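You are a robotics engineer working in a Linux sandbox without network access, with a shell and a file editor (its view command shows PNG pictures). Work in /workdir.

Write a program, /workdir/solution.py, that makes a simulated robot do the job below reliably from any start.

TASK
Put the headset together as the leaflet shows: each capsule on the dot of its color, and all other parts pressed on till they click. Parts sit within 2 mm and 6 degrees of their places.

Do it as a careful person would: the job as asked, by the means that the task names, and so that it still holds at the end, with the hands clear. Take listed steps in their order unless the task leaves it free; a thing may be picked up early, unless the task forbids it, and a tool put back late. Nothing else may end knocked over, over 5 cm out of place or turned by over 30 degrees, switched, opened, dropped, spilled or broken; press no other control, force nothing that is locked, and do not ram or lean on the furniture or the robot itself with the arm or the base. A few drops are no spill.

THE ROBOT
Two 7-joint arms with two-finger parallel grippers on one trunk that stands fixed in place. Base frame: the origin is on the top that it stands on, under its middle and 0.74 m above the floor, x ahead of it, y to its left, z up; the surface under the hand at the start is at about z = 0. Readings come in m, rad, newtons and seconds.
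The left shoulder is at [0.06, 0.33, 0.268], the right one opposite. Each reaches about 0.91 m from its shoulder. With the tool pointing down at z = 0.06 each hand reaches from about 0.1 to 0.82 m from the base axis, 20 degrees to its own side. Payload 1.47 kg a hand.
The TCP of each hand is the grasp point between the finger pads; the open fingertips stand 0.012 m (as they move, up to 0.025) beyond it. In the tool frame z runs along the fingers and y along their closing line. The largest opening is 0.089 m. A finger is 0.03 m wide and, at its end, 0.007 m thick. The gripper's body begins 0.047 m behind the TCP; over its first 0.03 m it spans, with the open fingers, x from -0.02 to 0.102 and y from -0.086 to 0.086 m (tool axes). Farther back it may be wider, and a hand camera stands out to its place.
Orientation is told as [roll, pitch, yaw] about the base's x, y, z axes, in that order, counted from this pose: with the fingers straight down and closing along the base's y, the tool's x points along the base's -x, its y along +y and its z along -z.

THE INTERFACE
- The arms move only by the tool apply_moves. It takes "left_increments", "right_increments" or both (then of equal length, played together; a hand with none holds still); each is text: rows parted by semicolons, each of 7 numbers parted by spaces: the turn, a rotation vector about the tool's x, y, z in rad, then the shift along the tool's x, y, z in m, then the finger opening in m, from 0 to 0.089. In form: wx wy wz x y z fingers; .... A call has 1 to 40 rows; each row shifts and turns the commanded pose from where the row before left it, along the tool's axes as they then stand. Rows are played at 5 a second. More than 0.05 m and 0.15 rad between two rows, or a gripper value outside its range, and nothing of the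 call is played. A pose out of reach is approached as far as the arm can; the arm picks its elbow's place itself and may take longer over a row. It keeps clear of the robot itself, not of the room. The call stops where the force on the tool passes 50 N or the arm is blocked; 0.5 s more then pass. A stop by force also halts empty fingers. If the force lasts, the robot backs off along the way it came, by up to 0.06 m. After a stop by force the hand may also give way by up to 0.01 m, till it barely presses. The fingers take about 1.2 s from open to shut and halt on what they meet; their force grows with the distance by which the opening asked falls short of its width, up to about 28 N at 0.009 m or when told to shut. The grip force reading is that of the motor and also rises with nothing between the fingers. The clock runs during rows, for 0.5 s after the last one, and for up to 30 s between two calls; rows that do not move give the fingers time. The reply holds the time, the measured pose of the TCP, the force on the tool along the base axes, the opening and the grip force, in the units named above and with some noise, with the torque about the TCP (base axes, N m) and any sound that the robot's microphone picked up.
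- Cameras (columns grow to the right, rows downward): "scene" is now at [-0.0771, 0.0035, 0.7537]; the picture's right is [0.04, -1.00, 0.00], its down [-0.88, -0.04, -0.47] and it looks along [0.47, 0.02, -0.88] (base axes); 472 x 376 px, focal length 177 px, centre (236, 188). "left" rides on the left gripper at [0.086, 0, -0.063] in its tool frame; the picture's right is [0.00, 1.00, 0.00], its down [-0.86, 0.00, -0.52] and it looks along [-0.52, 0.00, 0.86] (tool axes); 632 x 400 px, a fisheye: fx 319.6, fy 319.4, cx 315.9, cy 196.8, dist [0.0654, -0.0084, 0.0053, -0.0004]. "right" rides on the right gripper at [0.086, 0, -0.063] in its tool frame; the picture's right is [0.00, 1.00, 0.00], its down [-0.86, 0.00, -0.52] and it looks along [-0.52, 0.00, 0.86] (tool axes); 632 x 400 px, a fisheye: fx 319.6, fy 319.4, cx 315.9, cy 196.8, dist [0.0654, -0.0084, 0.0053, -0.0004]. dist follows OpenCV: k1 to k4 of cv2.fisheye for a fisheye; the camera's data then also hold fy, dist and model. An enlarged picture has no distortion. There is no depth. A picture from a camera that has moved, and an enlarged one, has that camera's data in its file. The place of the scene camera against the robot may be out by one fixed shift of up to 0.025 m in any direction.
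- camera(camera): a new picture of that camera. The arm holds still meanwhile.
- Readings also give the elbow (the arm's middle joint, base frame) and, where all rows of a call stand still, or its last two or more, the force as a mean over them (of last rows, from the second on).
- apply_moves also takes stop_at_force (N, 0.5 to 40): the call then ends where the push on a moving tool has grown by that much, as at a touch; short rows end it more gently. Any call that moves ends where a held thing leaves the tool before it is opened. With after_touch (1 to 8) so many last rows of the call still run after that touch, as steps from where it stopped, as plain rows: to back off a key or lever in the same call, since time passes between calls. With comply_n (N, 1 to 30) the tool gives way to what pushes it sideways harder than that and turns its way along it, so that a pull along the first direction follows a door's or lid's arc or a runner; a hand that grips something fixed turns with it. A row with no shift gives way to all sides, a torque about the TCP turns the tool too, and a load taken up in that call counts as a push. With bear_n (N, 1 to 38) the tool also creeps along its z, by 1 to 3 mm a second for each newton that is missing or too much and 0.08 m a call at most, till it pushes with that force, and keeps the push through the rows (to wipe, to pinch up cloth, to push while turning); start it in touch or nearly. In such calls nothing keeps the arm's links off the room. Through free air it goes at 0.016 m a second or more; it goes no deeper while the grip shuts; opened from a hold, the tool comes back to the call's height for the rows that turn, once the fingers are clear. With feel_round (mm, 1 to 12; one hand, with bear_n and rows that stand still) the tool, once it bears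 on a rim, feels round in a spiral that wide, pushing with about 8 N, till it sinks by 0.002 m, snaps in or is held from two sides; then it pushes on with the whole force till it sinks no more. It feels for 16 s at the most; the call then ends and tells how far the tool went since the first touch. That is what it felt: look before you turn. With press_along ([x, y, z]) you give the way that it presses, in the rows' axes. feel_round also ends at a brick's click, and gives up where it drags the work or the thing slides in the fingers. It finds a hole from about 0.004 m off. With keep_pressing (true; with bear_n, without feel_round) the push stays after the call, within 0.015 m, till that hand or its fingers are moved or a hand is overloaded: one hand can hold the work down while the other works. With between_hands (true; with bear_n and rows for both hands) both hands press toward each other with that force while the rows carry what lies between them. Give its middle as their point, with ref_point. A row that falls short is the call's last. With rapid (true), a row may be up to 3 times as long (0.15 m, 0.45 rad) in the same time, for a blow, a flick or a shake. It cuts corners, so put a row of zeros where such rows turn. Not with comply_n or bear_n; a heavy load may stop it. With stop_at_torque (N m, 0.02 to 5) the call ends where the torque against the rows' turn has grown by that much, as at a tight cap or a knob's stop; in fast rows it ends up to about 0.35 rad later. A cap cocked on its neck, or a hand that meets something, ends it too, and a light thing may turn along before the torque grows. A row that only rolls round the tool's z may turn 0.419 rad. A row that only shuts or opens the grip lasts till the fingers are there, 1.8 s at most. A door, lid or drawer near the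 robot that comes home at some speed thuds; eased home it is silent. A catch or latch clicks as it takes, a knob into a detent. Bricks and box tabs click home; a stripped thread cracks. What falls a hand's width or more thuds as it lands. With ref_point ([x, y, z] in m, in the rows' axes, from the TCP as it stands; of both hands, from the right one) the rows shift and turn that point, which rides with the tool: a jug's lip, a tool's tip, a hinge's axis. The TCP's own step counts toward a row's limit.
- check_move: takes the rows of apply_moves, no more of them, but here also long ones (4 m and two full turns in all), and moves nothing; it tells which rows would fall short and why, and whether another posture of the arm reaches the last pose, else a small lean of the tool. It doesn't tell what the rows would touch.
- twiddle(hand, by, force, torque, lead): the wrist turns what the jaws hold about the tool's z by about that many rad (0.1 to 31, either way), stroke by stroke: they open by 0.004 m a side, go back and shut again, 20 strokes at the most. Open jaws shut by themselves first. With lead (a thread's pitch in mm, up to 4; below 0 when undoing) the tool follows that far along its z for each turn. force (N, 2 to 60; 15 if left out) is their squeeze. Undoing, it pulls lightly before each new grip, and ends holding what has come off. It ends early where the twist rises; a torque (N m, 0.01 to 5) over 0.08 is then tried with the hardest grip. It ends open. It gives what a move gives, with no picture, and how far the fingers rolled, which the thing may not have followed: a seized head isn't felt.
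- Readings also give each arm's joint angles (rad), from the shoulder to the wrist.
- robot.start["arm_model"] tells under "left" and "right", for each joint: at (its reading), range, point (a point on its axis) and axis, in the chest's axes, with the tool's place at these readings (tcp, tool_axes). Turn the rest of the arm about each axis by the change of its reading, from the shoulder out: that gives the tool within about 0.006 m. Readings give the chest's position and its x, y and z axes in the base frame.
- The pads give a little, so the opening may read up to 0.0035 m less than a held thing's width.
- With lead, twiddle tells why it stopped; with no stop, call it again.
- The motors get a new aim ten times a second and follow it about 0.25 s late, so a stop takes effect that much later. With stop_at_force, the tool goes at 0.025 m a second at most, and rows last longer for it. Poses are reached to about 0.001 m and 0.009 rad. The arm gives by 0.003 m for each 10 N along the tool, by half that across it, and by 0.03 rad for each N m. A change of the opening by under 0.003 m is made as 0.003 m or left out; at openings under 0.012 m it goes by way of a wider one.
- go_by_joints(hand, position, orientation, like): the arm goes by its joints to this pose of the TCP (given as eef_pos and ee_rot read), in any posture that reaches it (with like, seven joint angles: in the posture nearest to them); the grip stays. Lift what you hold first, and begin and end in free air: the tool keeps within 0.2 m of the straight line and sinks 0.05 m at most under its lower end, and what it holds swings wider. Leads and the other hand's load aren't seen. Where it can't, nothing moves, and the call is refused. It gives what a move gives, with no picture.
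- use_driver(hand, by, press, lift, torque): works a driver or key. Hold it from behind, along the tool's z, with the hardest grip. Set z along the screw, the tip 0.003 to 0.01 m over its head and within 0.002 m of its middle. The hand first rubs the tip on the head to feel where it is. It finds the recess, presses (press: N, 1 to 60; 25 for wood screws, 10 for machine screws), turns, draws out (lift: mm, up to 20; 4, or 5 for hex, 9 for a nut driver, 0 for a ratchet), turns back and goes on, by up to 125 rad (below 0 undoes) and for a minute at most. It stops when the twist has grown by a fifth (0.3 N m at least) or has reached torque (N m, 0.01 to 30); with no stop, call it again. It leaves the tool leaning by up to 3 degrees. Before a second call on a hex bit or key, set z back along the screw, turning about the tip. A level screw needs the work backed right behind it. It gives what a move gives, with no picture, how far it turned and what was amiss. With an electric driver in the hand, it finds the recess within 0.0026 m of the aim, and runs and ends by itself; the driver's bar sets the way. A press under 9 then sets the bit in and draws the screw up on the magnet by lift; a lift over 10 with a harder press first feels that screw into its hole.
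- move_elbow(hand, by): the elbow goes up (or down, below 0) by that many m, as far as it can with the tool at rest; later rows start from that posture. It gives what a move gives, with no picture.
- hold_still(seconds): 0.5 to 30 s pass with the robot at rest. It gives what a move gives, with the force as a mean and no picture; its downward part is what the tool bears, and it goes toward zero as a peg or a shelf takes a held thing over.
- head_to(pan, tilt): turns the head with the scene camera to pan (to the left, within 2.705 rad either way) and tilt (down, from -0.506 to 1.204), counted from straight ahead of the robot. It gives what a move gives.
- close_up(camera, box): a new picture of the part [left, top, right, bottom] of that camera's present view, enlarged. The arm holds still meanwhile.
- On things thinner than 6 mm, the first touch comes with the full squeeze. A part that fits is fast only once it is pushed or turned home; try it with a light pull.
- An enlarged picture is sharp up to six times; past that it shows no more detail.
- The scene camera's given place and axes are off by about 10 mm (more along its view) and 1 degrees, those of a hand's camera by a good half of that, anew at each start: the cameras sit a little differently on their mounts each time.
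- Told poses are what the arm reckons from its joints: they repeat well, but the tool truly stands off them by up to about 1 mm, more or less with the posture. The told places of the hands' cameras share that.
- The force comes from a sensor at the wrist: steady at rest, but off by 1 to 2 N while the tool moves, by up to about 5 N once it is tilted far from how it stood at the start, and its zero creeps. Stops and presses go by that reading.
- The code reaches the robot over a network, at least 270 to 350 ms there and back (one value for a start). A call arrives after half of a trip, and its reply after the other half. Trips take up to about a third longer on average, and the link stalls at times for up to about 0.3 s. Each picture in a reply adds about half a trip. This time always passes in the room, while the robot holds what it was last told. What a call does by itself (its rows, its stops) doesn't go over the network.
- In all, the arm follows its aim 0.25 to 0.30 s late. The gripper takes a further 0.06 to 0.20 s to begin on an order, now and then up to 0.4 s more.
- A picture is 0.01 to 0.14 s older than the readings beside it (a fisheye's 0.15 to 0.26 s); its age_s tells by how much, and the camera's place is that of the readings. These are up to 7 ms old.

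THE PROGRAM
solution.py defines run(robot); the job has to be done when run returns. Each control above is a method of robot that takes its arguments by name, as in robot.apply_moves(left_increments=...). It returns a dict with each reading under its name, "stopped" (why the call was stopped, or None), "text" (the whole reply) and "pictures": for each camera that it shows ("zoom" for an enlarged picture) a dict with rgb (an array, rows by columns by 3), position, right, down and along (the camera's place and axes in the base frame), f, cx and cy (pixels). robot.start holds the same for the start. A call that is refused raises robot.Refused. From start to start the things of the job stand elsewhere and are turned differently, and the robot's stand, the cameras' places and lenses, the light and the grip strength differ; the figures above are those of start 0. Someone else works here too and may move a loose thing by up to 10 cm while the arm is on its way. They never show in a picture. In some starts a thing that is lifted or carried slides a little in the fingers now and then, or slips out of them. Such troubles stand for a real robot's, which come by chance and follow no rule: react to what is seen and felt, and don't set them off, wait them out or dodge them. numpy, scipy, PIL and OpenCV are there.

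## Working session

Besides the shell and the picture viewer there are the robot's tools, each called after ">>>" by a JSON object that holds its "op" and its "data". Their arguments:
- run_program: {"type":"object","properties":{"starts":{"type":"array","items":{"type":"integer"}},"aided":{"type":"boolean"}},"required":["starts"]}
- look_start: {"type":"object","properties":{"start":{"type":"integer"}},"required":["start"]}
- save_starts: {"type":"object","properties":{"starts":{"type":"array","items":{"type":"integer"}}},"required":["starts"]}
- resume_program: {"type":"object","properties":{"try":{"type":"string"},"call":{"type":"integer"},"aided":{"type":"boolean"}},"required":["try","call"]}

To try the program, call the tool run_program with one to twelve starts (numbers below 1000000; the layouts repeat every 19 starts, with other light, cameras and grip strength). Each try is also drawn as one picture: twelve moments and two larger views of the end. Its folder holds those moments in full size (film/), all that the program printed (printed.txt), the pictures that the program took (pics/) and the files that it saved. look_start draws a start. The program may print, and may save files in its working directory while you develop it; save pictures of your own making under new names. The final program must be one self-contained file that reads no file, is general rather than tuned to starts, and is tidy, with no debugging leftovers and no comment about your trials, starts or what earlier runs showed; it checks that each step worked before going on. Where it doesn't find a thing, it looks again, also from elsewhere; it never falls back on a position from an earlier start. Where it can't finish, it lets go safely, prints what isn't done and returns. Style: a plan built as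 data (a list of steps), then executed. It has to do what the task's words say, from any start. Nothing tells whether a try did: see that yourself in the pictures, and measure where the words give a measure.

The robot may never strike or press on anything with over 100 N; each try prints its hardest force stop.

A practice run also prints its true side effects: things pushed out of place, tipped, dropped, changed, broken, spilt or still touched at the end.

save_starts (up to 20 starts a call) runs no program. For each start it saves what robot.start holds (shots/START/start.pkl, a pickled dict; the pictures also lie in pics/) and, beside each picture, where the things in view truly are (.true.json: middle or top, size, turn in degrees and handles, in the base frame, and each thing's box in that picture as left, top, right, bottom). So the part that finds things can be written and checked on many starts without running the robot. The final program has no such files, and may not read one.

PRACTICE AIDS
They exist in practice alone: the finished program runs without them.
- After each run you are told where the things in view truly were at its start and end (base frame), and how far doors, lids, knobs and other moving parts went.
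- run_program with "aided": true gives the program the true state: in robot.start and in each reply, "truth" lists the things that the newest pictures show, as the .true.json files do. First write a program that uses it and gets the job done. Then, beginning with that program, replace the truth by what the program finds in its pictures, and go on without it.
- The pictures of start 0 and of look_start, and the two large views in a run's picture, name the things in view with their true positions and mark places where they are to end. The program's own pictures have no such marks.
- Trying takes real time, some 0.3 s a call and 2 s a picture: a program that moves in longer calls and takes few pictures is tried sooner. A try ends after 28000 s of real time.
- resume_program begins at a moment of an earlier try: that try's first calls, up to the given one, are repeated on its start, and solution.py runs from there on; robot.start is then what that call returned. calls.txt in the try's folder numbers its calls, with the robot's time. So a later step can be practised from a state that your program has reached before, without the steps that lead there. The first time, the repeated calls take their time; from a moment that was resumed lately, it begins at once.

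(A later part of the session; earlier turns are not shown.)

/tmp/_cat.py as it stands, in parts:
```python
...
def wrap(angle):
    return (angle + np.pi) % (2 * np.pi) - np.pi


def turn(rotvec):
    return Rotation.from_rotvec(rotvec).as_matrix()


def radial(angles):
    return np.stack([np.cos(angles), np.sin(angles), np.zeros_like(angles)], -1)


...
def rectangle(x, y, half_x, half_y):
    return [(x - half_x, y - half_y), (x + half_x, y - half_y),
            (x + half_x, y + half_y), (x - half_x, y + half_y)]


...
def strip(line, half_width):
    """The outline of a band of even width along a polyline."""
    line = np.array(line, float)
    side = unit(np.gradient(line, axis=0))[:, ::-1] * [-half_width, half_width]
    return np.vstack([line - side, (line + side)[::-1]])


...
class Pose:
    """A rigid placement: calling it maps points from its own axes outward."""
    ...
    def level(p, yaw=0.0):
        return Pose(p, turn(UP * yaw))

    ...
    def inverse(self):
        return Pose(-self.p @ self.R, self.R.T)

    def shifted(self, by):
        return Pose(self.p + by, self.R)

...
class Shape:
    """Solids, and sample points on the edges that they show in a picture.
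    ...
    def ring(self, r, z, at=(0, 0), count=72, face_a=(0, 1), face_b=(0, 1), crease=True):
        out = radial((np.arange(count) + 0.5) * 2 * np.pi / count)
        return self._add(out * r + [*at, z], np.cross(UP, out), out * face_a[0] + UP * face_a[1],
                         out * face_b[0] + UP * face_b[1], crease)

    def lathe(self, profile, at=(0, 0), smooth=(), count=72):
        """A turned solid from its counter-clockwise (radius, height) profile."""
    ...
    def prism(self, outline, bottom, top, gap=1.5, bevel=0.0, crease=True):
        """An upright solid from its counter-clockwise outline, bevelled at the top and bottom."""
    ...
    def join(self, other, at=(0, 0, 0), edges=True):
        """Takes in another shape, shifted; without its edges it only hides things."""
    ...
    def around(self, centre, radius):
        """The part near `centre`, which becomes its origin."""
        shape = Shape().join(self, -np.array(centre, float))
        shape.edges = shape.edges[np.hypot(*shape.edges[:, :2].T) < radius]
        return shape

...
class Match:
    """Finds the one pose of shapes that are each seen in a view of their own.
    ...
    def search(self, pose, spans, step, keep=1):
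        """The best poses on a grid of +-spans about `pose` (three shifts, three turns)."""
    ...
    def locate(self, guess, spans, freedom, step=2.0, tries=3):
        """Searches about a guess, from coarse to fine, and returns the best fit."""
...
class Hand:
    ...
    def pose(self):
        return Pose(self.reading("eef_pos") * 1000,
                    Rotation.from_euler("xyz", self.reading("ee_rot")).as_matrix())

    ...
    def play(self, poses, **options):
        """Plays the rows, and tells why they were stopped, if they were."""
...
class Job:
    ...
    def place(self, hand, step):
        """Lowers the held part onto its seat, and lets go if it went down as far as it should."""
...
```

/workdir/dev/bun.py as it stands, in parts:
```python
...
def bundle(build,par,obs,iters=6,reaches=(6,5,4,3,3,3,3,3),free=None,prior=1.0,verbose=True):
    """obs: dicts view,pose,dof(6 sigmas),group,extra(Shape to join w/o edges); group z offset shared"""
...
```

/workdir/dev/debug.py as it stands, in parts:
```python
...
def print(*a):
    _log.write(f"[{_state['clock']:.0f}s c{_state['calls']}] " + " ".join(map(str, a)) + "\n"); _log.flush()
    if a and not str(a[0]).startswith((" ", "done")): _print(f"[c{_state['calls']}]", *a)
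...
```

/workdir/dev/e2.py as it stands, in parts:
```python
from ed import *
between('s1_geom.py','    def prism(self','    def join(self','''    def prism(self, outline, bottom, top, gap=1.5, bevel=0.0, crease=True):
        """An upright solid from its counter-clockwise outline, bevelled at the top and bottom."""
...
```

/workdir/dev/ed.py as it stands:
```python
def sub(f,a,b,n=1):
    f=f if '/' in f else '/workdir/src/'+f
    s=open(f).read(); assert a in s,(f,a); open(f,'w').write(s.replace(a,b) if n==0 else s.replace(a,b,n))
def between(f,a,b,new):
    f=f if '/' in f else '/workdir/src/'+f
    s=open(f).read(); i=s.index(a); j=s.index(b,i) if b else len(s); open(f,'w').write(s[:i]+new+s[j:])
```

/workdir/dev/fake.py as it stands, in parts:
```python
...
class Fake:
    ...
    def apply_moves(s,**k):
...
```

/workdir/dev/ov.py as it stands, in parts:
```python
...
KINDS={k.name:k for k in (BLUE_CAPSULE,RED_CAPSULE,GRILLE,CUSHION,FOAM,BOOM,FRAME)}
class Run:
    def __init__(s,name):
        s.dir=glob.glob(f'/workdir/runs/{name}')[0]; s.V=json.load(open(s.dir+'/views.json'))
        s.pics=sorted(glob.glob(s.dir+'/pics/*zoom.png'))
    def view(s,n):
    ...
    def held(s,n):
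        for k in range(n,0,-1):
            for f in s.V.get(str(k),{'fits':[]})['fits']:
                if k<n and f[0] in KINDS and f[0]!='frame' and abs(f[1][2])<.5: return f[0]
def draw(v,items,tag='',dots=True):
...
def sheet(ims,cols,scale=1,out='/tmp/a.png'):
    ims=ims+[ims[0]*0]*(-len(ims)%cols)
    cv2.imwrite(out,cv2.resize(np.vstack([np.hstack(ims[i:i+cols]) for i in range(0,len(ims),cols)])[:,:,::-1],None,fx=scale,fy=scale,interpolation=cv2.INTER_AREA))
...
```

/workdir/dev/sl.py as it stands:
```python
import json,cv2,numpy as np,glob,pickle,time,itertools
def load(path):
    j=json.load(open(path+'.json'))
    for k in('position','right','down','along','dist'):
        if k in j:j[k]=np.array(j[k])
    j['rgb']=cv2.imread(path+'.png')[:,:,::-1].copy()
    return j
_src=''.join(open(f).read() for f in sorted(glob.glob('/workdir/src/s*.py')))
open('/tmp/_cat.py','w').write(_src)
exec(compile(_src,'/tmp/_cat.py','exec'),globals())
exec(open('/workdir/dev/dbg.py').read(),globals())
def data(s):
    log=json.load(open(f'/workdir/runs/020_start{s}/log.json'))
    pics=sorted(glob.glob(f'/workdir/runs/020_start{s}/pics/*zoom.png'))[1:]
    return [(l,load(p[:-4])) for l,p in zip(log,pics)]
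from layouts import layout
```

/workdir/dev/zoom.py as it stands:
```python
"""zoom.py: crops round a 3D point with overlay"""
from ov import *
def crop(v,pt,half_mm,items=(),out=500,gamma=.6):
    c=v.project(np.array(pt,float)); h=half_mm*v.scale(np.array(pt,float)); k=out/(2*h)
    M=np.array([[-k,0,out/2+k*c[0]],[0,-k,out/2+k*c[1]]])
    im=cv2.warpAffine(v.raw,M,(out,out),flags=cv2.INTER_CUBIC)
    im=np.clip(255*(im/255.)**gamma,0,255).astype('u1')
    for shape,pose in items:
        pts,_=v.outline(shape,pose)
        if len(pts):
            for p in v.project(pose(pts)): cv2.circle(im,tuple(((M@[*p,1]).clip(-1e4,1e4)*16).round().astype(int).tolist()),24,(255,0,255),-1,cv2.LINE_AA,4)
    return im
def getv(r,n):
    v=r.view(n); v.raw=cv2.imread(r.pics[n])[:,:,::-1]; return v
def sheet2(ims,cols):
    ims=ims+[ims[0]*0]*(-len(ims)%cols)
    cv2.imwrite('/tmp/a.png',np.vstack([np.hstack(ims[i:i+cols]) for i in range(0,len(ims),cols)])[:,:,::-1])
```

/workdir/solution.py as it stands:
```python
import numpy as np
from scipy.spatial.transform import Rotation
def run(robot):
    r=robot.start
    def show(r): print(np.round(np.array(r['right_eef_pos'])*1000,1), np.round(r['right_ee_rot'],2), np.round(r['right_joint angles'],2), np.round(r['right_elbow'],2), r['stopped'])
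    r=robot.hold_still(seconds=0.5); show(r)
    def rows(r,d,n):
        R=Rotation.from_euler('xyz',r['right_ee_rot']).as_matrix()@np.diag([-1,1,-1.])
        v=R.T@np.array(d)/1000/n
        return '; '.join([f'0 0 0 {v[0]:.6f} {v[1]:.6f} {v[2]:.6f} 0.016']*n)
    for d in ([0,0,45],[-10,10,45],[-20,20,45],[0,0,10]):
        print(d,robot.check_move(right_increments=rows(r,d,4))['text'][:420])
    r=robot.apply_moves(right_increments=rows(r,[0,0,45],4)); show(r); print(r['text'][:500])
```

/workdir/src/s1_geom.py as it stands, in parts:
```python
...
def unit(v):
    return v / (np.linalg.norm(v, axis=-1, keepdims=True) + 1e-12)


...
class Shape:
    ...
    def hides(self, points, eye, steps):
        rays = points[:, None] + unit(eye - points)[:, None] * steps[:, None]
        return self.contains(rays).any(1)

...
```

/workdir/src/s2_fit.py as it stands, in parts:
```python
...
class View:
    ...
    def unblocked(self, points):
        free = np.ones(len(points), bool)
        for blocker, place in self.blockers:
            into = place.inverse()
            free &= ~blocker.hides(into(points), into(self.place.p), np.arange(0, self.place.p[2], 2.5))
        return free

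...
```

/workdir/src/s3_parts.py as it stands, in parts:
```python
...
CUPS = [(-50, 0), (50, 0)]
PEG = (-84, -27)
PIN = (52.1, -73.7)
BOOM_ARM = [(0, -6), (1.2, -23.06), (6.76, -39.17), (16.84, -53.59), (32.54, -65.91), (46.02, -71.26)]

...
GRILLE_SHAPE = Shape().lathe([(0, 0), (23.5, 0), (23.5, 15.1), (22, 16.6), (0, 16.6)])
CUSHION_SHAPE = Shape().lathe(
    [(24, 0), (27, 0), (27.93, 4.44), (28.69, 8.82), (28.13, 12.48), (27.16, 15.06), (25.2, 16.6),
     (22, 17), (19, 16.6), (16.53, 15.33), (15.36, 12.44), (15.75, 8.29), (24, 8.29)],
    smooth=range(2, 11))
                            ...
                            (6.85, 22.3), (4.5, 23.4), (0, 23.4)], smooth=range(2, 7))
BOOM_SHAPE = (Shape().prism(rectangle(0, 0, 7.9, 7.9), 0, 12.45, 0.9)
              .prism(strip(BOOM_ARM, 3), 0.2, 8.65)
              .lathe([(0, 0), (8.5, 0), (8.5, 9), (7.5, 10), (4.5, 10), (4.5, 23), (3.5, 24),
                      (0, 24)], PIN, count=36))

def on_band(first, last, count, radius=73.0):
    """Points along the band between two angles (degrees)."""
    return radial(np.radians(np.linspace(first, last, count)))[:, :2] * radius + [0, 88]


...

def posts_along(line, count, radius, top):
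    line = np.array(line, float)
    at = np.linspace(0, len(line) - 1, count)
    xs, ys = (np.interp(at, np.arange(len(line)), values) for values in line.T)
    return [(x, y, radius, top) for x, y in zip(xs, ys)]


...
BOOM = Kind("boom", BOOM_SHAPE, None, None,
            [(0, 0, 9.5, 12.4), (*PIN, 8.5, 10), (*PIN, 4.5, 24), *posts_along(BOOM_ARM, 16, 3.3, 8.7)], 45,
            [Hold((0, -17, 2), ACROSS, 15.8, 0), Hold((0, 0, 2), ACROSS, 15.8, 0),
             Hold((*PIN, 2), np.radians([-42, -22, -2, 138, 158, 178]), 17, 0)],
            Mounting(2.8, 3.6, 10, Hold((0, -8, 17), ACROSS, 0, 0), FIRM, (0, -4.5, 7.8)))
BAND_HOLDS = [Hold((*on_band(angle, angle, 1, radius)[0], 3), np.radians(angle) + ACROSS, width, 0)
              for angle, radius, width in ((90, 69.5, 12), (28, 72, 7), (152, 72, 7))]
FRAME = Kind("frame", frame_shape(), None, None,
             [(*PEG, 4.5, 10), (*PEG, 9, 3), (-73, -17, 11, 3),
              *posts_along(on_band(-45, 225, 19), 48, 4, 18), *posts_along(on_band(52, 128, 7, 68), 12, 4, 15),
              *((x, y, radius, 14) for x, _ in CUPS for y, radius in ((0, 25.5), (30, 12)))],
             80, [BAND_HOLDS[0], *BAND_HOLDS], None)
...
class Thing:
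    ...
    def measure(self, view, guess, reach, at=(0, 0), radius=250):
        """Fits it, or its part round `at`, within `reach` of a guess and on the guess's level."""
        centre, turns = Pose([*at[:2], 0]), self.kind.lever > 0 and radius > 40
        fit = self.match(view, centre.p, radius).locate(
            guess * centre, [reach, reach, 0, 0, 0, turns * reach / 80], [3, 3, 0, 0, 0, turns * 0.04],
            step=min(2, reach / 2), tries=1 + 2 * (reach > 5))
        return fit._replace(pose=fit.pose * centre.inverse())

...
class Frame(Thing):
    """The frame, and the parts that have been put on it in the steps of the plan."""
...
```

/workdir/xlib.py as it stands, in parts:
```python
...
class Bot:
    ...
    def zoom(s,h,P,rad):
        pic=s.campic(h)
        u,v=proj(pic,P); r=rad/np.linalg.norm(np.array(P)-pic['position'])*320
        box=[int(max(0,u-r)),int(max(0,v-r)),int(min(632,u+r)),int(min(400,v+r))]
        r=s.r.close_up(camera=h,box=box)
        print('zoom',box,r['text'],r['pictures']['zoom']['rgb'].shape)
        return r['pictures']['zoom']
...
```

View /tmp/a.png

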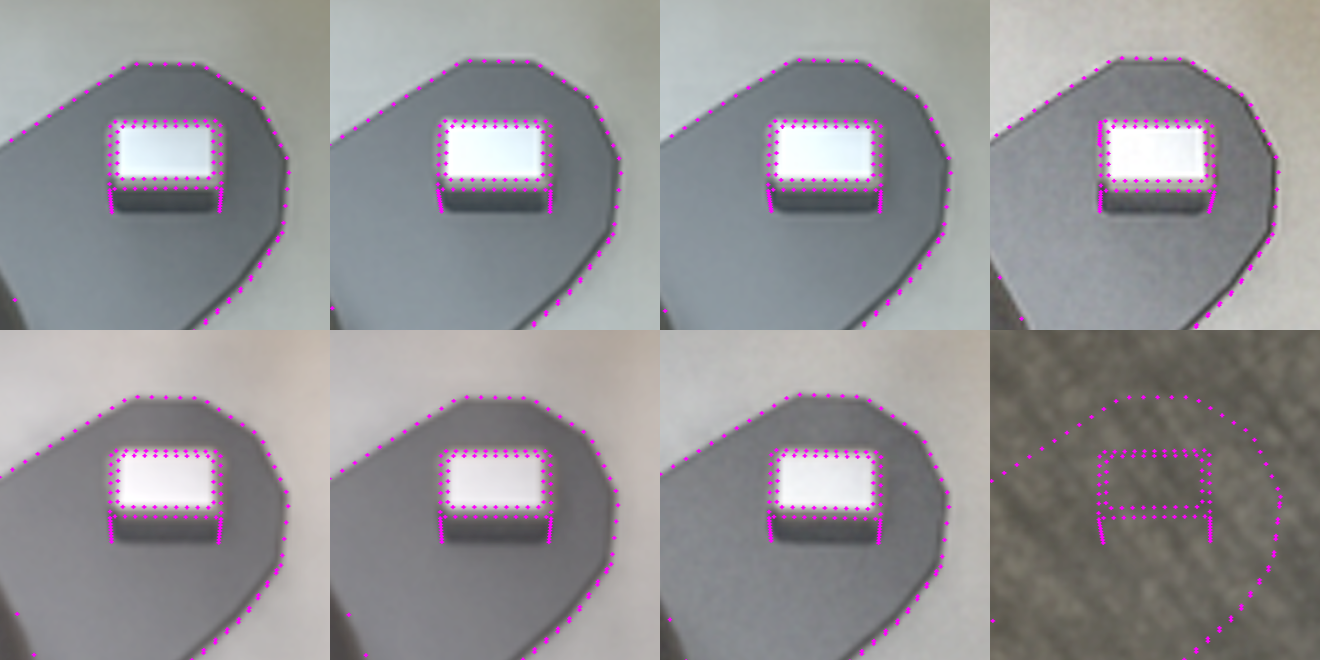

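```bash
cd /workdir/dev; sed -i "s|s.pics=sorted(glob.glob(s.dir+'/pics/\*zoom.png'))|s.pics=sorted(glob.glob(s.dir+'/pics/*zoom.png'),key=lambda f:int(f.split('/')[-1].split('_')[0]))|" ov.py; cat >> bun.py <<'EOF'
import re
def states(r):
    """picture -> list of (kind, seat name, clicked)"""
    on={}; out={}
    for l in open(r.dir+'/log.txt'):
        m=re.search(r'\] +(press|done:) (.*) onto the (.*)',l)
        if m: on[m[2],m[3]]=m[1]=='done:' and 'capsule' not in m[2]
        m=re.search(r'picture (\d+)',l)
        if m: out[int(m[1])]=dict(on)
    return out
SEATS={'blue dot':CUPS[0],'red dot':CUPS[1],'peg':PEG,'pin':np.add(PEG,PIN)}
EOF
cat > t6.py <<'EOF'
from bun import *
def arc(a,b,n,R,cy): return radial(np.radians(np.linspace(a,b,n)))[:,:2]*R+[0,cy]
def fr(**k):
    globals().update(k)
    s=Shape().prism(strip(arc(ba*2,180-ba*2,15,bR,bc),bw),b0,b1,4,.4,False)
    s.prism(strip(arc(pa*2,180-pa*2,7,pR,bc),pw),p0,p1,4,0)
    o=np.array([(-72.2, -5.1), (-89.7, -20.15), (-92.1, -23.5), (-92.8, -28), (-90.9, -32.6),(-86.6, -35.65), (-81.45, -35.7), (-59.05, -20.6)])
    o=o+np.array([[k[f'x{i}'],k[f'y{i}']] for i in range(8)])
    s.prism(o,lb,lt,1.1); s.prism(rectangle(gx,gy,px,py),1.0,pt,.7,.5)
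    for cup in CUPS:
        s.lathe([(0, c0), (cr, c0), (cr, c1), (20, 8.9), (20, 12.7), (18.8, 13.9),(15.45, 13.9), (14.45, 12.9), (14.45, 5.1), (0, 5.1)], cup)
        s.ring(11, 5.15, cup).prism(rectangle(cup[0], ny, nw, 9.7), n0, n1,1.5,nb,False)
    return s
obs=[]
for run in ('025_start2','025_start18','025_start116','021*','025_start10'):
    r=Run(run); st=states(r)
    for n in sorted(map(int,r.V)):
        d=r.V[str(n)]; ks=[f[0] for f in d['fits']]; on=st[n]
        if 'frame' in ks and not any(s in('peg','pin') for _,s in on) and n<60 and (n%2 or len(on)<3):
            v=getv(r,n); p,q=[(p,q) for k,p,q in v.fits if k=='frame'][0]
            if 'load' in ks and r.held(n):
                K=KINDS[r.held(n)]; v.blockers.append((K.shape,[p for k,p,q in v.fits if k=='load'][0]*Pose(K.mounting.pivot).inverse()))
            ex=Shape()
            for (k,s),c in on.items(): ex.join(KINDS[k].shape,(*SEATS[s],KINDS[k].mounting.home))
            obs.append(dict(view=v,pose=p,dof=[3,3,0,0,0,.04],group=run+d['side'],n=n,extra=ex if on else None,run=run))
print(len(obs))
par=dict(ba=3,bR=73,bc=88,bw=2.5,b0=0,b1=18,pa=26,pR=67.8,pw=2.7,p0=3,p1=15,gx=-84,gy=-27,py=2.35,px=3.85,pt=9.9,lt=2.75,lb=0,c0=1.8,c1=8.7,cr=25.45,ny=29.7,nw=8,n0=0.5,n1=8,nb=1,**{f'{a}{i}':0 for a in 'xy' for i in range(8)})
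par=bundle(fr,par,obs,8,(8,6,5,4,3,3,2.5),prior=2)
pickle.dump(par,open('fr.pkl','wb'))
S=fr(**par)
print([(o['n'],round(o['q'],2)) for o in obs if o['run']=='025_start18'])
sheet([draw(o['view'],[(S,o['pose'])],str(o['n'])) for o in obs if o['run']=='025_start18' and o['n'] in (5,7,8,10,11,12)],3,.75)
EOF
time python3 t6.py | sed 's/np.float64//g'
```

```text
67
0 q 0.614 step 1.47
1 q 0.654 step 1.59
2 q 0.664 step 0.48
3 q 0.671 step 0.12
4 q 0.672 step 0.32
5 q 0.674 step 0.11
6 q 0.675 step 0.17
7 q 0.677 step 0.06
ba=3.24, bR=73.60, bc=87.68, bw=2.47, b0=0.30, b1=17.84, pa=27.08, pR=68.23, pw=3.03, p0=0.55, p1=18.17, gx=-83.98, gy=-27.12, py=2.41, px=3.78, pt=9.37, lt=1.88, lb=0.63, c0=0.34, c1=8.26, cr=25.45, ny=29.73, nw=7.78, n0=-0.89, n1=8.22, nb=0.92, x0=-0.17, x1=0.16, x2=-0.26, x3=-0.18, x4=0.00, x5=-0.09, x6=0.00, x7=0.19, y0=0.20, y1=0.21, y2=-0.05, y3=-0.56, y4=-0.50, y5=-0.14, y6=-0.11, y7=-0.29
{'021*left': (0.15), '021*right': (0.59), '025_start10left': (-0.89), '025_start10right': (-0.37), '025_start116left': (-0.38), '025_start116right': (-0.09), '025_start18left': (0.03), '025_start18right': (-0.44), '025_start2left': (0.3), '025_start2right': (-0.04)}
[(2, 0.67), (3, 0.64), (5, 0.5), (6, 0.66), (7, 0.78), (8, 0.54), (9, 0.55), (10, 0.4), (11, 0.65), (12, 0.6), (15, 0.7), (16, 0.69), (19, 0.68), (20, 0.65), (23, 0.7), (27, 0.71), (31, 0.7), (33, 0.68), (41, 0.61), (43, 0.62), (55, 0.71), (57, 0.72)]
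real	1m28.653s
user	1m59.746s
sys	0m1.087s
```

View /tmp/a.png

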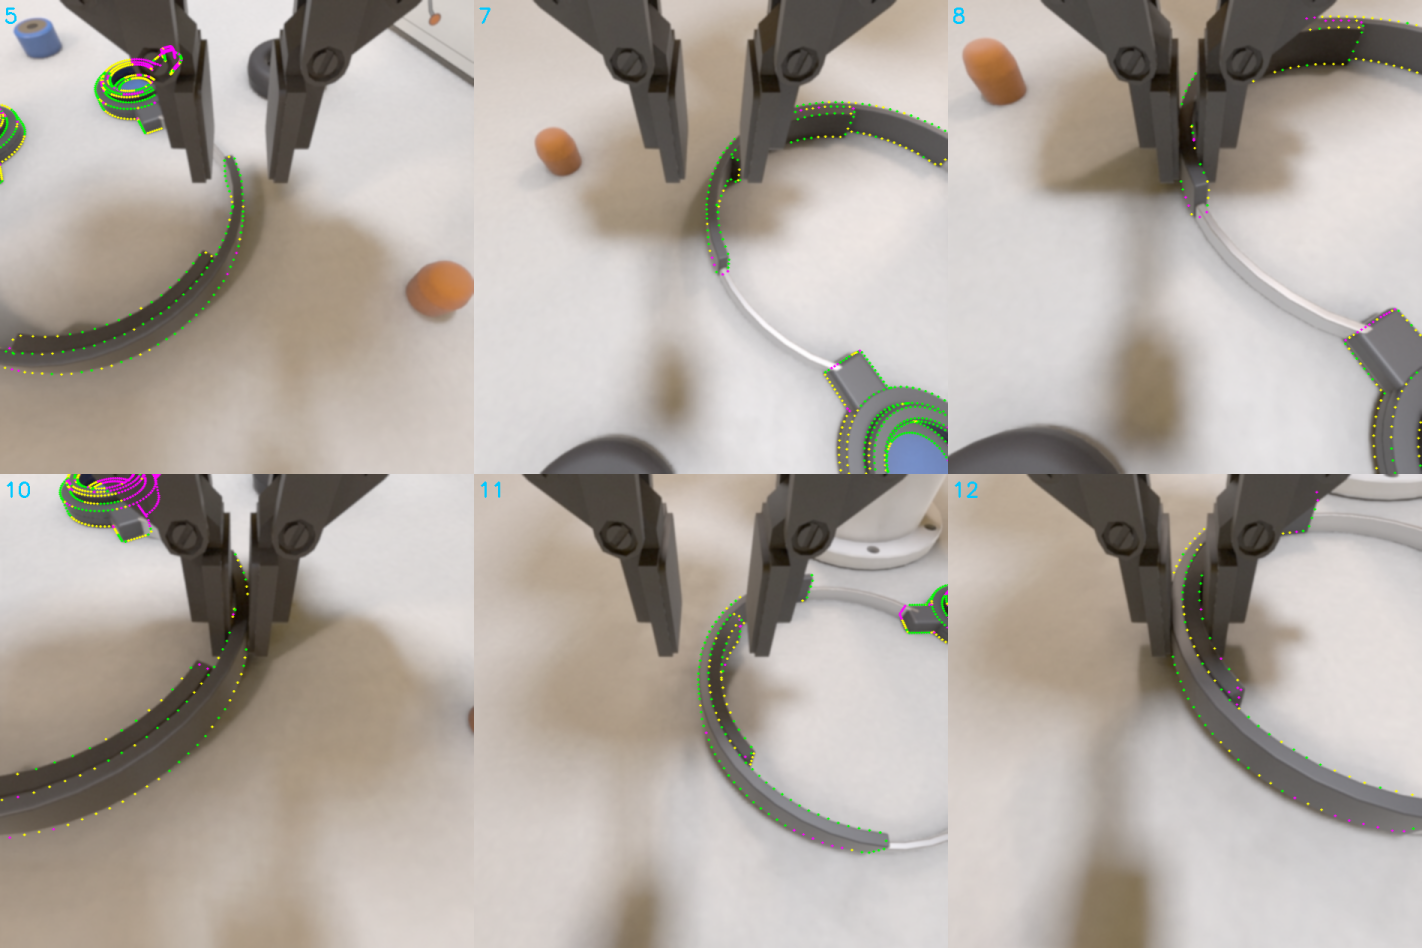

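```bash
cd /workdir/dev; cat > e4.py <<'EOF'
from ed import *
between('s3_parts.py','def on_band(','def posts_along(','''def on_band(first, last, count, radius=73.6):
    """Points along the band between two angles (degrees)."""
    return radial(np.radians(np.linspace(first, last, count)))[:, :2] * radius + [0, 87.7]


def frame_shape():
    shape = Shape().prism(strip(on_band(6.5, 173.5, 15), 2.5), 0.3, 17.9, 2.5, 0.4, crease=False)
    shape.prism(strip(on_band(54, 126, 7, 68.2), 3), 0.5, 18.1, 2.5)
    shape.prism([(-72.35, -4.9), (-89.55, -19.95), (-92.35, -23.55), (-93, -28.55), (-90.9, -33.1),
                 (-86.7, -35.8), (-81.45, -35.8), (-58.85, -20.9)], 0.6, 2, 1.1)
    shape.prism(rectangle(*PEG, 3.8, 2.4), 1, 9.4, 0.7, 0.5)
    for cup in CUPS:
        shape.lathe([(0, 0.4), (25.45, 0.4), (25.45, 8.3), (20, 8.9), (20, 12.7), (18.8, 13.9),
                     (15.45, 13.9), (14.45, 12.9), (14.45, 5.1), (0, 5.1)], cup)
        shape.ring(11, 5.15, cup)
        shape.prism(rectangle(cup[0], 29.7, 7.8, 9.7), -0.5, 8.2, bevel=0.9, crease=False)
    return shape


''')
sub('s3_parts.py','PEG = (-84, -27)','PEG = (-84, -27.1)')
sub('s3_parts.py','((90, 69.5, 12), (28, 72, 7), (152, 72, 7))','((90, 70.3, 12.5), (28, 72.8, 7), (152, 72.8, 7))')
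sub('s3_parts.py','*posts_along(on_band(52, 128, 7, 68), 12, 4, 15)','*posts_along(on_band(54, 126, 7, 68), 12, 4, 18)')
sub('s1_geom.py','''        rays = points[:, None] + unit(eye - points)[:, None] * steps[:, None]''','''        """Whether it lies so many steps from each point on its line to the eye."""
        rays = points[:, None] + unit(eye - points)[:, None] * steps[..., None]''')
between('s2_fit.py','            into = place.inverse()','        return free','''            local, eye = place.inverse()(points), place.inverse()(self.place.p)
            beyond = np.linalg.norm(local - eye, axis=1) - np.linalg.norm(eye)
            free &= ~blocker.hides(local, eye, np.maximum(beyond[:, None] + np.arange(-90, 90, 2.5), 0))
''')
EOF
python3 e4.py; cat > t7.py <<'EOF'
from bun import *
def bo(**k):
    globals().update(k)
    A=np.array(BOOM_ARM)+[[k[f'x{i}'],k[f'y{i}']] for i in range(6)]
    return (Shape().prism(rectangle(0, 0, hw, hl), z0, z1, 0.9,bv,False).prism(strip(A, aw), a0, a1,1.5,ab,False)
              .lathe([(0, t0), (tr, t0), (tr, t1-1), (tr-1, t1), (pr, t1), (pr, pt-1), (pr-1, pt),(0, pt)], (qx,qy), count=36))
obs=[]
for run in ('025_start2','025_start18','025_start116','021*','025_start10'):
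    r=Run(run); st=states(r)
    for n in sorted(map(int,r.V)):
        d=r.V[str(n)]; ks=[f[0] for f in d['fits']]
        if n>70: continue
        if 'boom' in ks:
            v=getv(r,n); p,q=[(p,q) for k,p,q in v.fits if k=='boom'][0]
            if abs(p.p[2])<.5: obs.append(dict(view=v,pose=p,dof=[3,3,0,0,0,.04],group=run+d['side'],n=n,run=run))
print(len(obs))
par=dict(hw=7.95,hl=7.95,z0=0,z1=12.5,bv=.8,aw=3,a0=.2,a1=8.7,ab=.5,t0=0,tr=8.5,t1=10,pr=4.5,pt=24,qx=52.1,qy=-73.7,**{f'{a}{i}':0 for a in 'xy' for i in range(6)})
par=bundle(bo,par,obs,7,(5,4,3,3,2.5),prior=.7)
S=bo(**par)
print([(o['n'],round(o['q'],2)) for o in obs if o['run']=='025_start2'])
sheet2([crop(o['view'],o['pose']([8,-18,6]),36,[(S,o['pose'])],440) for o in obs[3::max(1,len(obs)//6)][:6]],3)
EOF
time python3 t7.py | sed 's/np.float64//g'
```

```text
35
0 q 0.596 step 0.57
1 q 0.632 step 0.22
2 q 0.650 step 0.25
3 q 0.661 step 0.19
4 q 0.663 step 0.06
5 q 0.666 step 0.04
6 q 0.666 step 0.04
hw=7.98, hl=7.58, z0=-0.10, z1=12.85, bv=0.10, aw=2.90, a0=-0.06, a1=8.90, ab=0.14, t0=-0.31, tr=8.47, t1=9.88, pr=4.42, pt=23.81, qx=51.99, qy=-73.74, x0=-0.33, x1=-0.11, x2=-0.46, x3=-0.32, x4=-0.10, x5=-0.01, y0=-0.02, y1=0.61, y2=0.67, y3=0.34, y4=0.02, y5=-0.03
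{'021*left': (-0.03), '025_start10left': (0.03), '025_start10right': (-0.11), '025_start116left': (0.03), '025_start18left': (0.63), '025_start18right': (-0.24), '025_start2left': (0.12), '025_start2right': (-0.64)}
[(3, 0.71), (31, 0.72), (32, 0.82), (35, 0.72), (36, 0.82), (41, 0.6), (42, 0.64), (44, 0.6), (45, 0.69), (47, 0.58), (48, 0.64), (50, 0.59), (51, 0.62)]
real	0m20.814s
user	0m20.232s
sys	0m0.717s
```

View /tmp/a.png

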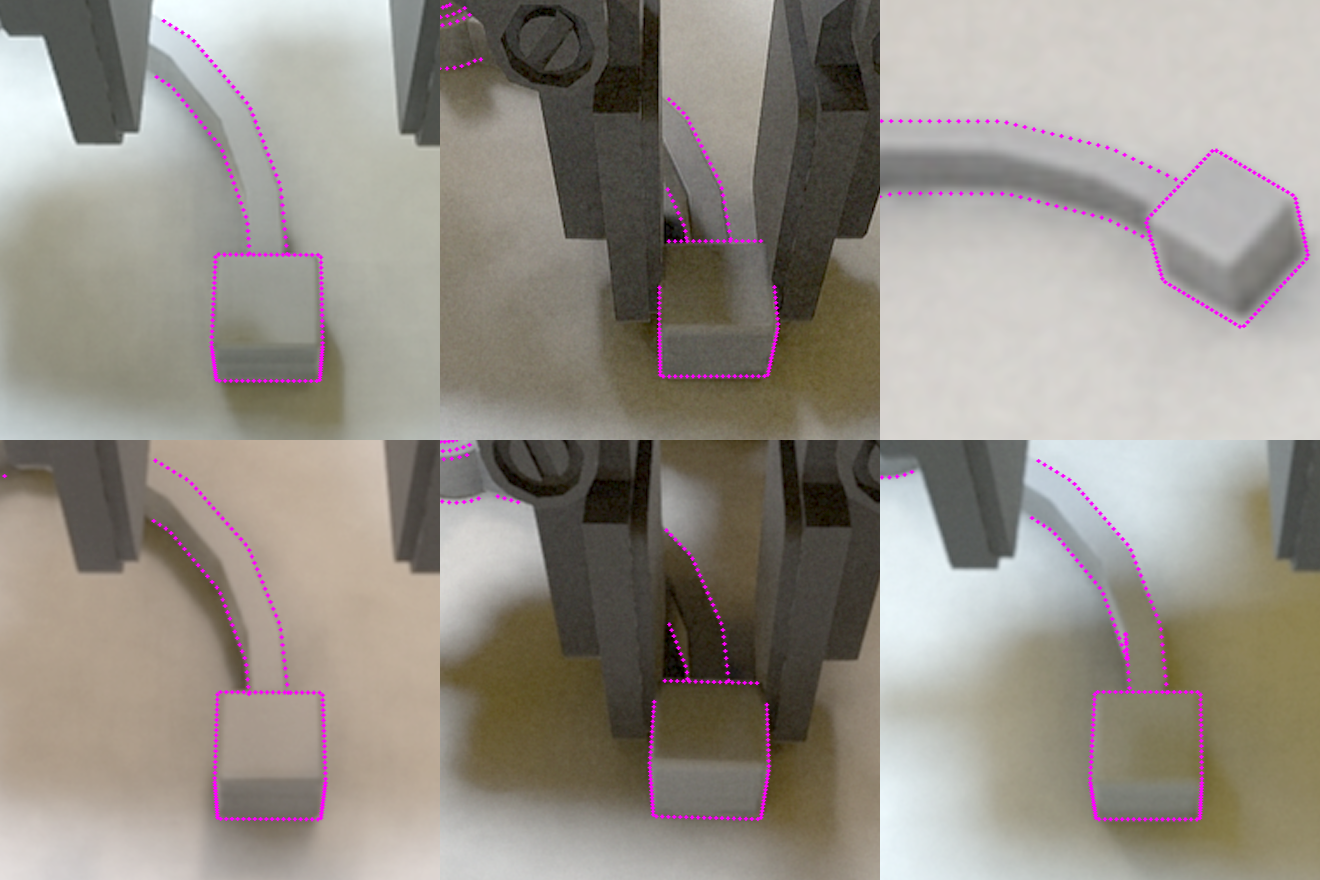

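```bash
cd /workdir/dev; cat > e5.py <<'EOF'
from ed import *
sub('s3_parts.py','PIN = (52.1, -73.7)','PIN = (52, -73.7)')
sub('s3_parts.py','[(0, -6), (1.2, -23.06), (6.76, -39.17), (16.84, -53.59), (32.54, -65.91), (46.02, -71.26)]','[(-0.3, -6), (1.1, -22.45), (6.3, -38.5), (16.5, -53.25), (32.45, -65.9), (46, -71.3)]')
between('s3_parts.py','BOOM_SHAPE = ','def on_band','''BOOM_SHAPE = (Shape().prism(rectangle(0, 0, 8, 8), 0, 12.9, 0.9, 0.6, crease=False)
              .prism(strip(BOOM_ARM, 2.9), 0, 8.8)
              .lathe([(0, 0), (8.5, 0), (8.5, 8.9), (7.5, 9.9), (4.45, 9.9), (4.45, 22.85),
                      (3.45, 23.85), (0, 23.85)], PIN, count=36))


''')
EOF
python3 e5.py; cat > t8.py <<'EOF'
from bun import *
import sys
for run in sys.argv[1:]:
    r=Run(run); L=open(r.dir+'/log.txt').read().split('\n'); st=states(r)
    for i,l in enumerate(L):
        m=re.search(r'picture (\d+) (\w+).*open (1[56]\.\d)',l)
        if not m or 'load' not in L[i+1]: continue
        n=int(m[1]); s=[x for x in L[i+1:i+9] if 'sink' in x or 'height' in x or 'setback' in x]
        if not s or 'setback' in s[0]: continue
        hp=np.array(re.search(r'\[([^\]]*)\] clicks',s[0])[1].split(),float)
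        v=getv(r,n); piv=Pose(BOOM.mounting.pivot); g=[p for k,p,q in v.fits if k=='load'][0]
        g=Pose.level(g.p,g.yaw)
        f=Match((v,BOOM_SHAPE.around(piv.p,200)),axes=turn(UP*v.hand.yaw)).locate(g,[1,0,0,0,.2,0],[2,2,0,0,.05,.03],.6,1)
        held=f.pose*piv.inverse(); v.blockers.append((BOOM_SHAPE,held))
        F=Frame([p for k,p,q in v.fits if k=='frame'][0]); F.shape=Shape().join(FRAME.shape).join(CUSHION_SHAPE,(-50,0,19)).join(GRILLE_SHAPE,(-50,0,9))
        w=F.measure(v,F.pose,3,PEG); loc=F.measure(v,w.pose,1,PEG,6)
        blk=held.p+hp-v.hand.p; R=turn(UP*v.hand.yaw)
        print(run[4:],n,m[2][0],'q%.2f %.2f %.2f'%(f.quality,w.quality,loc.quality),'tilt %.2f'%held.tilt,'vs old %.1f'%((f.pose.p-g.p)@R)[0],'off',((blk-loc.pose([*PEG,0]))@R)[:2].round(2),'whole',((blk-w.pose([*PEG,0]))@R)[:2].round(2),'yaw %.3f'%wrap(held.yaw-w.pose.yaw),s[1].split()[3])
EOF
python3 t8.py 025_start2 025_start18 025_start116 '021*'
```

```text
start2 33 l q0.70 0.67 0.46 tilt 0.01 vs old -0.1 off [-0.14  0.34] whole [-0.2   0.38] yaw -0.005 9.0
start2 37 l q0.70 0.68 0.48 tilt 0.00 vs old -0.3 off [-0.53  0.14] whole [-0.58  0.13] yaw -0.001 9.6
start2 38 l q0.71 0.65 0.47 tilt 0.00 vs old -0.3 off [-0.35 -0.14] whole [-0.35 -0.15] yaw 0.003 9.3
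start2 39 l q0.70 0.68 0.49 tilt 0.00 vs old -0.3 off [-0.14 -0.28] whole [-0.22 -0.29] yaw -0.008 9.0
start2 40 l q0.69 0.68 0.51 tilt 0.00 vs old -0.3 off [-2.   -0.52] whole [-2.03 -0.55] yaw 0.003 10.0
start2 52 r q0.63 0.72 0.50 tilt 0.02 vs old -0.3 off [-0.09 -0.53] whole [-0.12 -0.36] yaw 0.004 9.4
start2 53 r q0.64 0.69 0.45 tilt 0.01 vs old -0.3 off [-0.21 -0.03] whole [-0.19  0.12] yaw 0.006 4.4
start18 54 r q0.63 0.67 0.53 tilt 0.02 vs old 0.5 off [-0.66 -0.28] whole [-0.71 -0.25] yaw -0.000 8.9
start18 55 r q0.63 0.68 0.53 tilt 0.01 vs old 0.4 off [ 0.6  -0.11] whole [ 0.56 -0.06] yaw 0.006 9.1
start18 56 r q0.63 0.68 0.53 tilt 0.01 vs old 0.4 off [ 1.07 -0.2 ] whole [ 0.98 -0.14] yaw -0.003 9.5
start18 57 r q0.64 0.66 0.54 tilt 0.01 vs old 0.5 off [-1.27  0.13] whole [-1.42  0.21] yaw -0.006 9.7
start18 63 l q0.73 0.59 0.52 tilt 0.00 vs old -0.3 off [-0.13  0.62] whole [-0.24  0.65] yaw -0.004 8.1
start18 64 l q0.72 0.67 0.52 tilt 0.01 vs old -0.3 off [-0.1  -0.47] whole [-0.16 -0.46] yaw 0.005 3.7
start116 37 l q0.62 0.55 0.47 tilt 0.00 vs old -0.4 off [-0.33  0.66] whole [-0.51  0.69] yaw -0.013 9.2
start116 38 l q0.62 0.57 0.46 tilt 0.00 vs old -0.4 off [-0.76  0.17] whole [-0.89  0.16] yaw -0.003 9.5
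start116 39 l q0.61 0.57 0.49 tilt 0.00 vs old -0.4 off [ 0.15 -0.15] whole [ 0.03 -0.1 ] yaw -0.003 4.2
```

```bash
cd /workdir
cat > dev/x21.py <<'EOF'
import numpy as np
S='left'
def run(robot):
    def show(r): print(np.round(np.array(r[S+'_eef_pos'])*1000,1), np.round(r[S+'_ee_rot'],3), np.round(r[S+'_ft_force'],1), r['clock'], r['stopped'], r.get('heard'))
    show(robot.start)
    r=robot.apply_moves(**{S+'_increments':'0 0 0 0 0 0 0'},bear_n=12,feel_round=3); show(r); print(r['text'][-500:])
    robot.close_up(camera=S,box=[126,0,506,380])
EOF
cp dev/x21.py solution.py
```

```text
(no output)
```

>>> {"op": "resume_program", "data": {"try": "025_start2", "call": 182}}

```text
start 2: the program ran to its end; ended at 377 s after 2 calls; force stops 0; side effects: hs boom is still touched; picture: runs/027_start2/film.png
truly, at the start (base frame, m): headset frame middle [0.343, 0.134, 0.009], turned -94.0 degrees; blue speaker capsule middle [0.227, 0.261, 0.009], turned -129.0 degrees; red speaker capsule middle [0.391, 0.369, 0.009], turned 60.0 degrees; speaker grille middle [0.364, 0.273, 0.008], turned -49.0 degrees; ear cushion middle [0.107, 0.09, 0.008], turned 147.0 degrees; speaker grille middle [0.377, -0.107, 0.008], turned 132.0 degrees; ear cushion middle [0.298, -0.294, 0.008], turned 145.0 degrees; microphone boom middle [0.24, 0.339, 0.012], turned -96.0 degrees; foam windscreen middle [0.159, 0.002, 0.012], turned -153.0 degrees; headset leaflet middle [0.59, 0.072, 0.133], turned -86.0 degrees
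truly, at the end (base frame, m): headset frame middle [0.349, 0.132, 0.009], turned -94.0 degrees; blue speaker capsule middle [0.288, 0.177, 0.014], turned -133.0 degrees; red speaker capsule middle [0.281, 0.077, 0.014], turned 28.0 degrees; speaker grille middle [0.287, 0.177, 0.018], turned -66.0 degrees; ear cushion middle [0.287, 0.177, 0.027], turned 113.0 degrees; speaker grille middle [0.281, 0.078, 0.018], turned 143.0 degrees; ear cushion middle [0.281, 0.078, 0.027], turned -157.0 degrees; microphone boom middle [0.224, 0.189, 0.016], turned -94.0 degrees; foam windscreen middle [0.159, 0.002, 0.012], turned -153.0 degrees; headset leaflet middle [0.59, 0.072, 0.133], turned -86.0 degrees
[246.3 214.9  36.1] [-3.00e-03 -2.00e-03  3.07e+00] [ 0.  -0.2 -0.4] 372.7 stopped in row 5 (left hand): the force on the tool changed by as much as was asked; the commanded pose now lies on the row's line, as far along as the tool got None
[246.  213.8  31.4] [2.000e-03 3.000e-03 3.068e+00] [0.2 0.2 1.4] 376.0 stopped in row 1 (left hand): it sank and bears again, or is held from two sides; the commanded pose is now the measured one None
right_joint angles: [-0.26, -0.747, 0.527, 2.278, 0.349, 1.543, -0.389]
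right_elbow: [-0.0929, -0.2619, 0.5139]
left joints allow a turn about the tool's z of: [4.363, -1.745]
the left tool went since the first touch: [-0.0006, -0.0009, -0.0049]
chest position: [0.0, 0.0, 0.2679]
chest axes: [[1.0, 0.0, 0.0], [0.0, 1.0, 0.0], [0.0, 0.0, 1.0]]
head pan, tilt: [0.003, 1.154]
stopped in row 1 (left hand): it sank and bears again, or is held from two sides; the commanded pose is now the measured one
```

```bash
cd /workdir; cat > dev/x21.py <<'EOF'
import numpy as np
S='left'
def run(robot):
    def show(r): print(np.round(np.array(r[S+'_eef_pos'])*1000,1), np.round(r[S+'_ee_rot'],3), np.round(r[S+'_ft_force'],1), r['clock'], str(r['stopped'])[:130], r.get('heard'))
    show(robot.start)
    r=robot.apply_moves(**{S+'_increments':'0 0 0 0 0 0 0'},bear_n=24,feel_round=4); show(r); print([l for l in r['text'].split('\n') if 'first touch' in l])
    robot.close_up(camera=S,box=[126,0,506,380])
EOF
cp dev/x21.py solution.py; grep -B1 "height [89]" runs/025_start18/log.txt | grep sink | cut -c1-80
```

```text
[642s c307]    sink 4 N -> True at 5.4 [149.4 -24.9  35.9] clicks 3 F[ 0.3 -0.3 
[655s c314]    sink 4 N -> True at 5.5 [148.8 -25.   36.1] clicks 3 F[ 0.  -0.3 
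[667s c321]    sink 4 N -> True at 5.8 [148.2 -24.9  36.4] clicks 3 F[ 0.7 -0.6 
[678s c327]    sink 4 N -> True at 6.1 [150.2 -24.3  36.7] clicks 3 F[-0.4 -0.5 
[762s c370]    sink 4 N -> True at 4.6 [148.8 -25.3  35.8] clicks 1 F[ 1.2  0.8 
```

>>> {"op": "resume_program", "data": {"try": "025_start2", "call": 225}}

```text
start 2: the program ran to its end; ended at 467 s after 2 calls; force stops 0; side effects: hs boom is still touched; picture: runs/028_start2/film.png
truly, at the start (base frame, m): headset frame middle [0.343, 0.134, 0.009], turned -94.0 degrees; blue speaker capsule middle [0.227, 0.261, 0.009], turned -129.0 degrees; red speaker capsule middle [0.391, 0.369, 0.009], turned 60.0 degrees; speaker grille middle [0.364, 0.273, 0.008], turned -49.0 degrees; ear cushion middle [0.107, 0.09, 0.008], turned 147.0 degrees; speaker grille middle [0.377, -0.107, 0.008], turned 132.0 degrees; ear cushion middle [0.298, -0.294, 0.008], turned 145.0 degrees; microphone boom middle [0.24, 0.339, 0.012], turned -96.0 degrees; foam windscreen middle [0.159, 0.002, 0.012], turned -153.0 degrees; headset leaflet middle [0.59, 0.072, 0.133], turned -86.0 degrees
truly, at the end (base frame, m): headset frame middle [0.356, 0.141, 0.009], turned -88.0 degrees; speaker grille middle [0.29, 0.181, 0.018], turned -61.0 degrees; ear cushion middle [0.29, 0.181, 0.027], turned 119.0 degrees; speaker grille middle [0.293, 0.081, 0.018], turned 148.0 degrees; ear cushion middle [0.293, 0.081, 0.027], turned -151.0 degrees; microphone boom middle [0.226, 0.19, 0.022], turned -94.0 degrees; foam windscreen middle [0.159, 0.002, 0.012], turned -153.0 degrees; headset leaflet middle [0.59, 0.072, 0.133], turned -86.0 degrees
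[248.1 215.4  37.2] [ 0.000e+00 -2.000e-03  3.071e+00] [ 0.2 -0.1  0. ] 449.2 stopped in row 4 (left hand): the force on the tool changed by as much as was asked; the commanded pose now lies on the row's line None
[247.7 215.1  37. ] [0.005 0.005 3.079] [-1.3 -0.7 10.3] 466.7 None None
['the left tool went since the first touch: [-0.0006, 0.0006, -0.0001]']
```

```bash
cd /workdir
cat > dev/x22.py <<'EOF'
import json
S='left'
def run(robot):
    h=Hand.__new__(Hand); h.robot,h.side,h.reply,h.asked,h.clicks,h.load=robot,S,robot.start,0,0,None
    p0=Pose.level(h.pose.p,h.pose.yaw); B=np.array([-17,0,-27.]); b0=p0(B); rng=np.random.default_rng(1); out=[]
    for i in range(70):
        d=np.r_[rng.uniform(-1.2,1.2,2),0]; tilt=np.r_[rng.uniform(-.012,.012,2),0]
        g=Pose(p0.p+p0.R@d,p0.R@turn(tilt))
        h.play([h.pose.shifted(UP*(p0.p[2]+3-h.pose.p[2])),g.shifted(UP*3),g.shifted(UP*3),g.shifted(UP*3)])
        pre=(h.pose(B)-b0)@p0.R; at=h.pose
        st=h.play([at.shifted(-UP*1.5*k) for k in range(1,6)],stop_at_force=3)
        post=(h.pose(B)-b0)@p0.R; out.append([*pre,*post,bool(st)])
    json.dump(np.array(out).tolist(),open('hops.json','w'))
EOF
cat src/s[1-4]*.py dev/x22.py > solution.py
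```

```text
(no output)
```

>>> {"op": "resume_program", "data": {"try": "025_start2", "call": 182}}

```text
start 2: the program ran to its end; ended at 614 s after 140 calls; force stops 0; side effects: hs boom is still touched; picture: runs/029_start2/film.png
truly, at the start (base frame, m): headset frame middle [0.343, 0.134, 0.009], turned -94.0 degrees; blue speaker capsule middle [0.227, 0.261, 0.009], turned -129.0 degrees; red speaker capsule middle [0.391, 0.369, 0.009], turned 60.0 degrees; speaker grille middle [0.364, 0.273, 0.008], turned -49.0 degrees; ear cushion middle [0.107, 0.09, 0.008], turned 147.0 degrees; speaker grille middle [0.377, -0.107, 0.008], turned 132.0 degrees; ear cushion middle [0.298, -0.294, 0.008], turned 145.0 degrees; microphone boom middle [0.24, 0.339, 0.012], turned -96.0 degrees; foam windscreen middle [0.159, 0.002, 0.012], turned -153.0 degrees; headset leaflet middle [0.59, 0.072, 0.133], turned -86.0 degrees
truly, at the end (base frame, m): headset frame middle [0.348, 0.129, 0.009], turned -96.0 degrees; speaker grille middle [0.288, 0.177, 0.018], turned -69.0 degrees; ear cushion middle [0.288, 0.177, 0.027], turned 111.0 degrees; speaker grille middle [0.278, 0.078, 0.018], turned 140.0 degrees; ear cushion middle [0.278, 0.078, 0.027], turned -159.0 degrees; microphone boom middle [0.223, 0.19, 0.022], turned -94.0 degrees; foam windscreen middle [0.159, 0.002, 0.012], turned -153.0 degrees; headset leaflet middle [0.59, 0.072, 0.133], turned -86.0 degrees
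```

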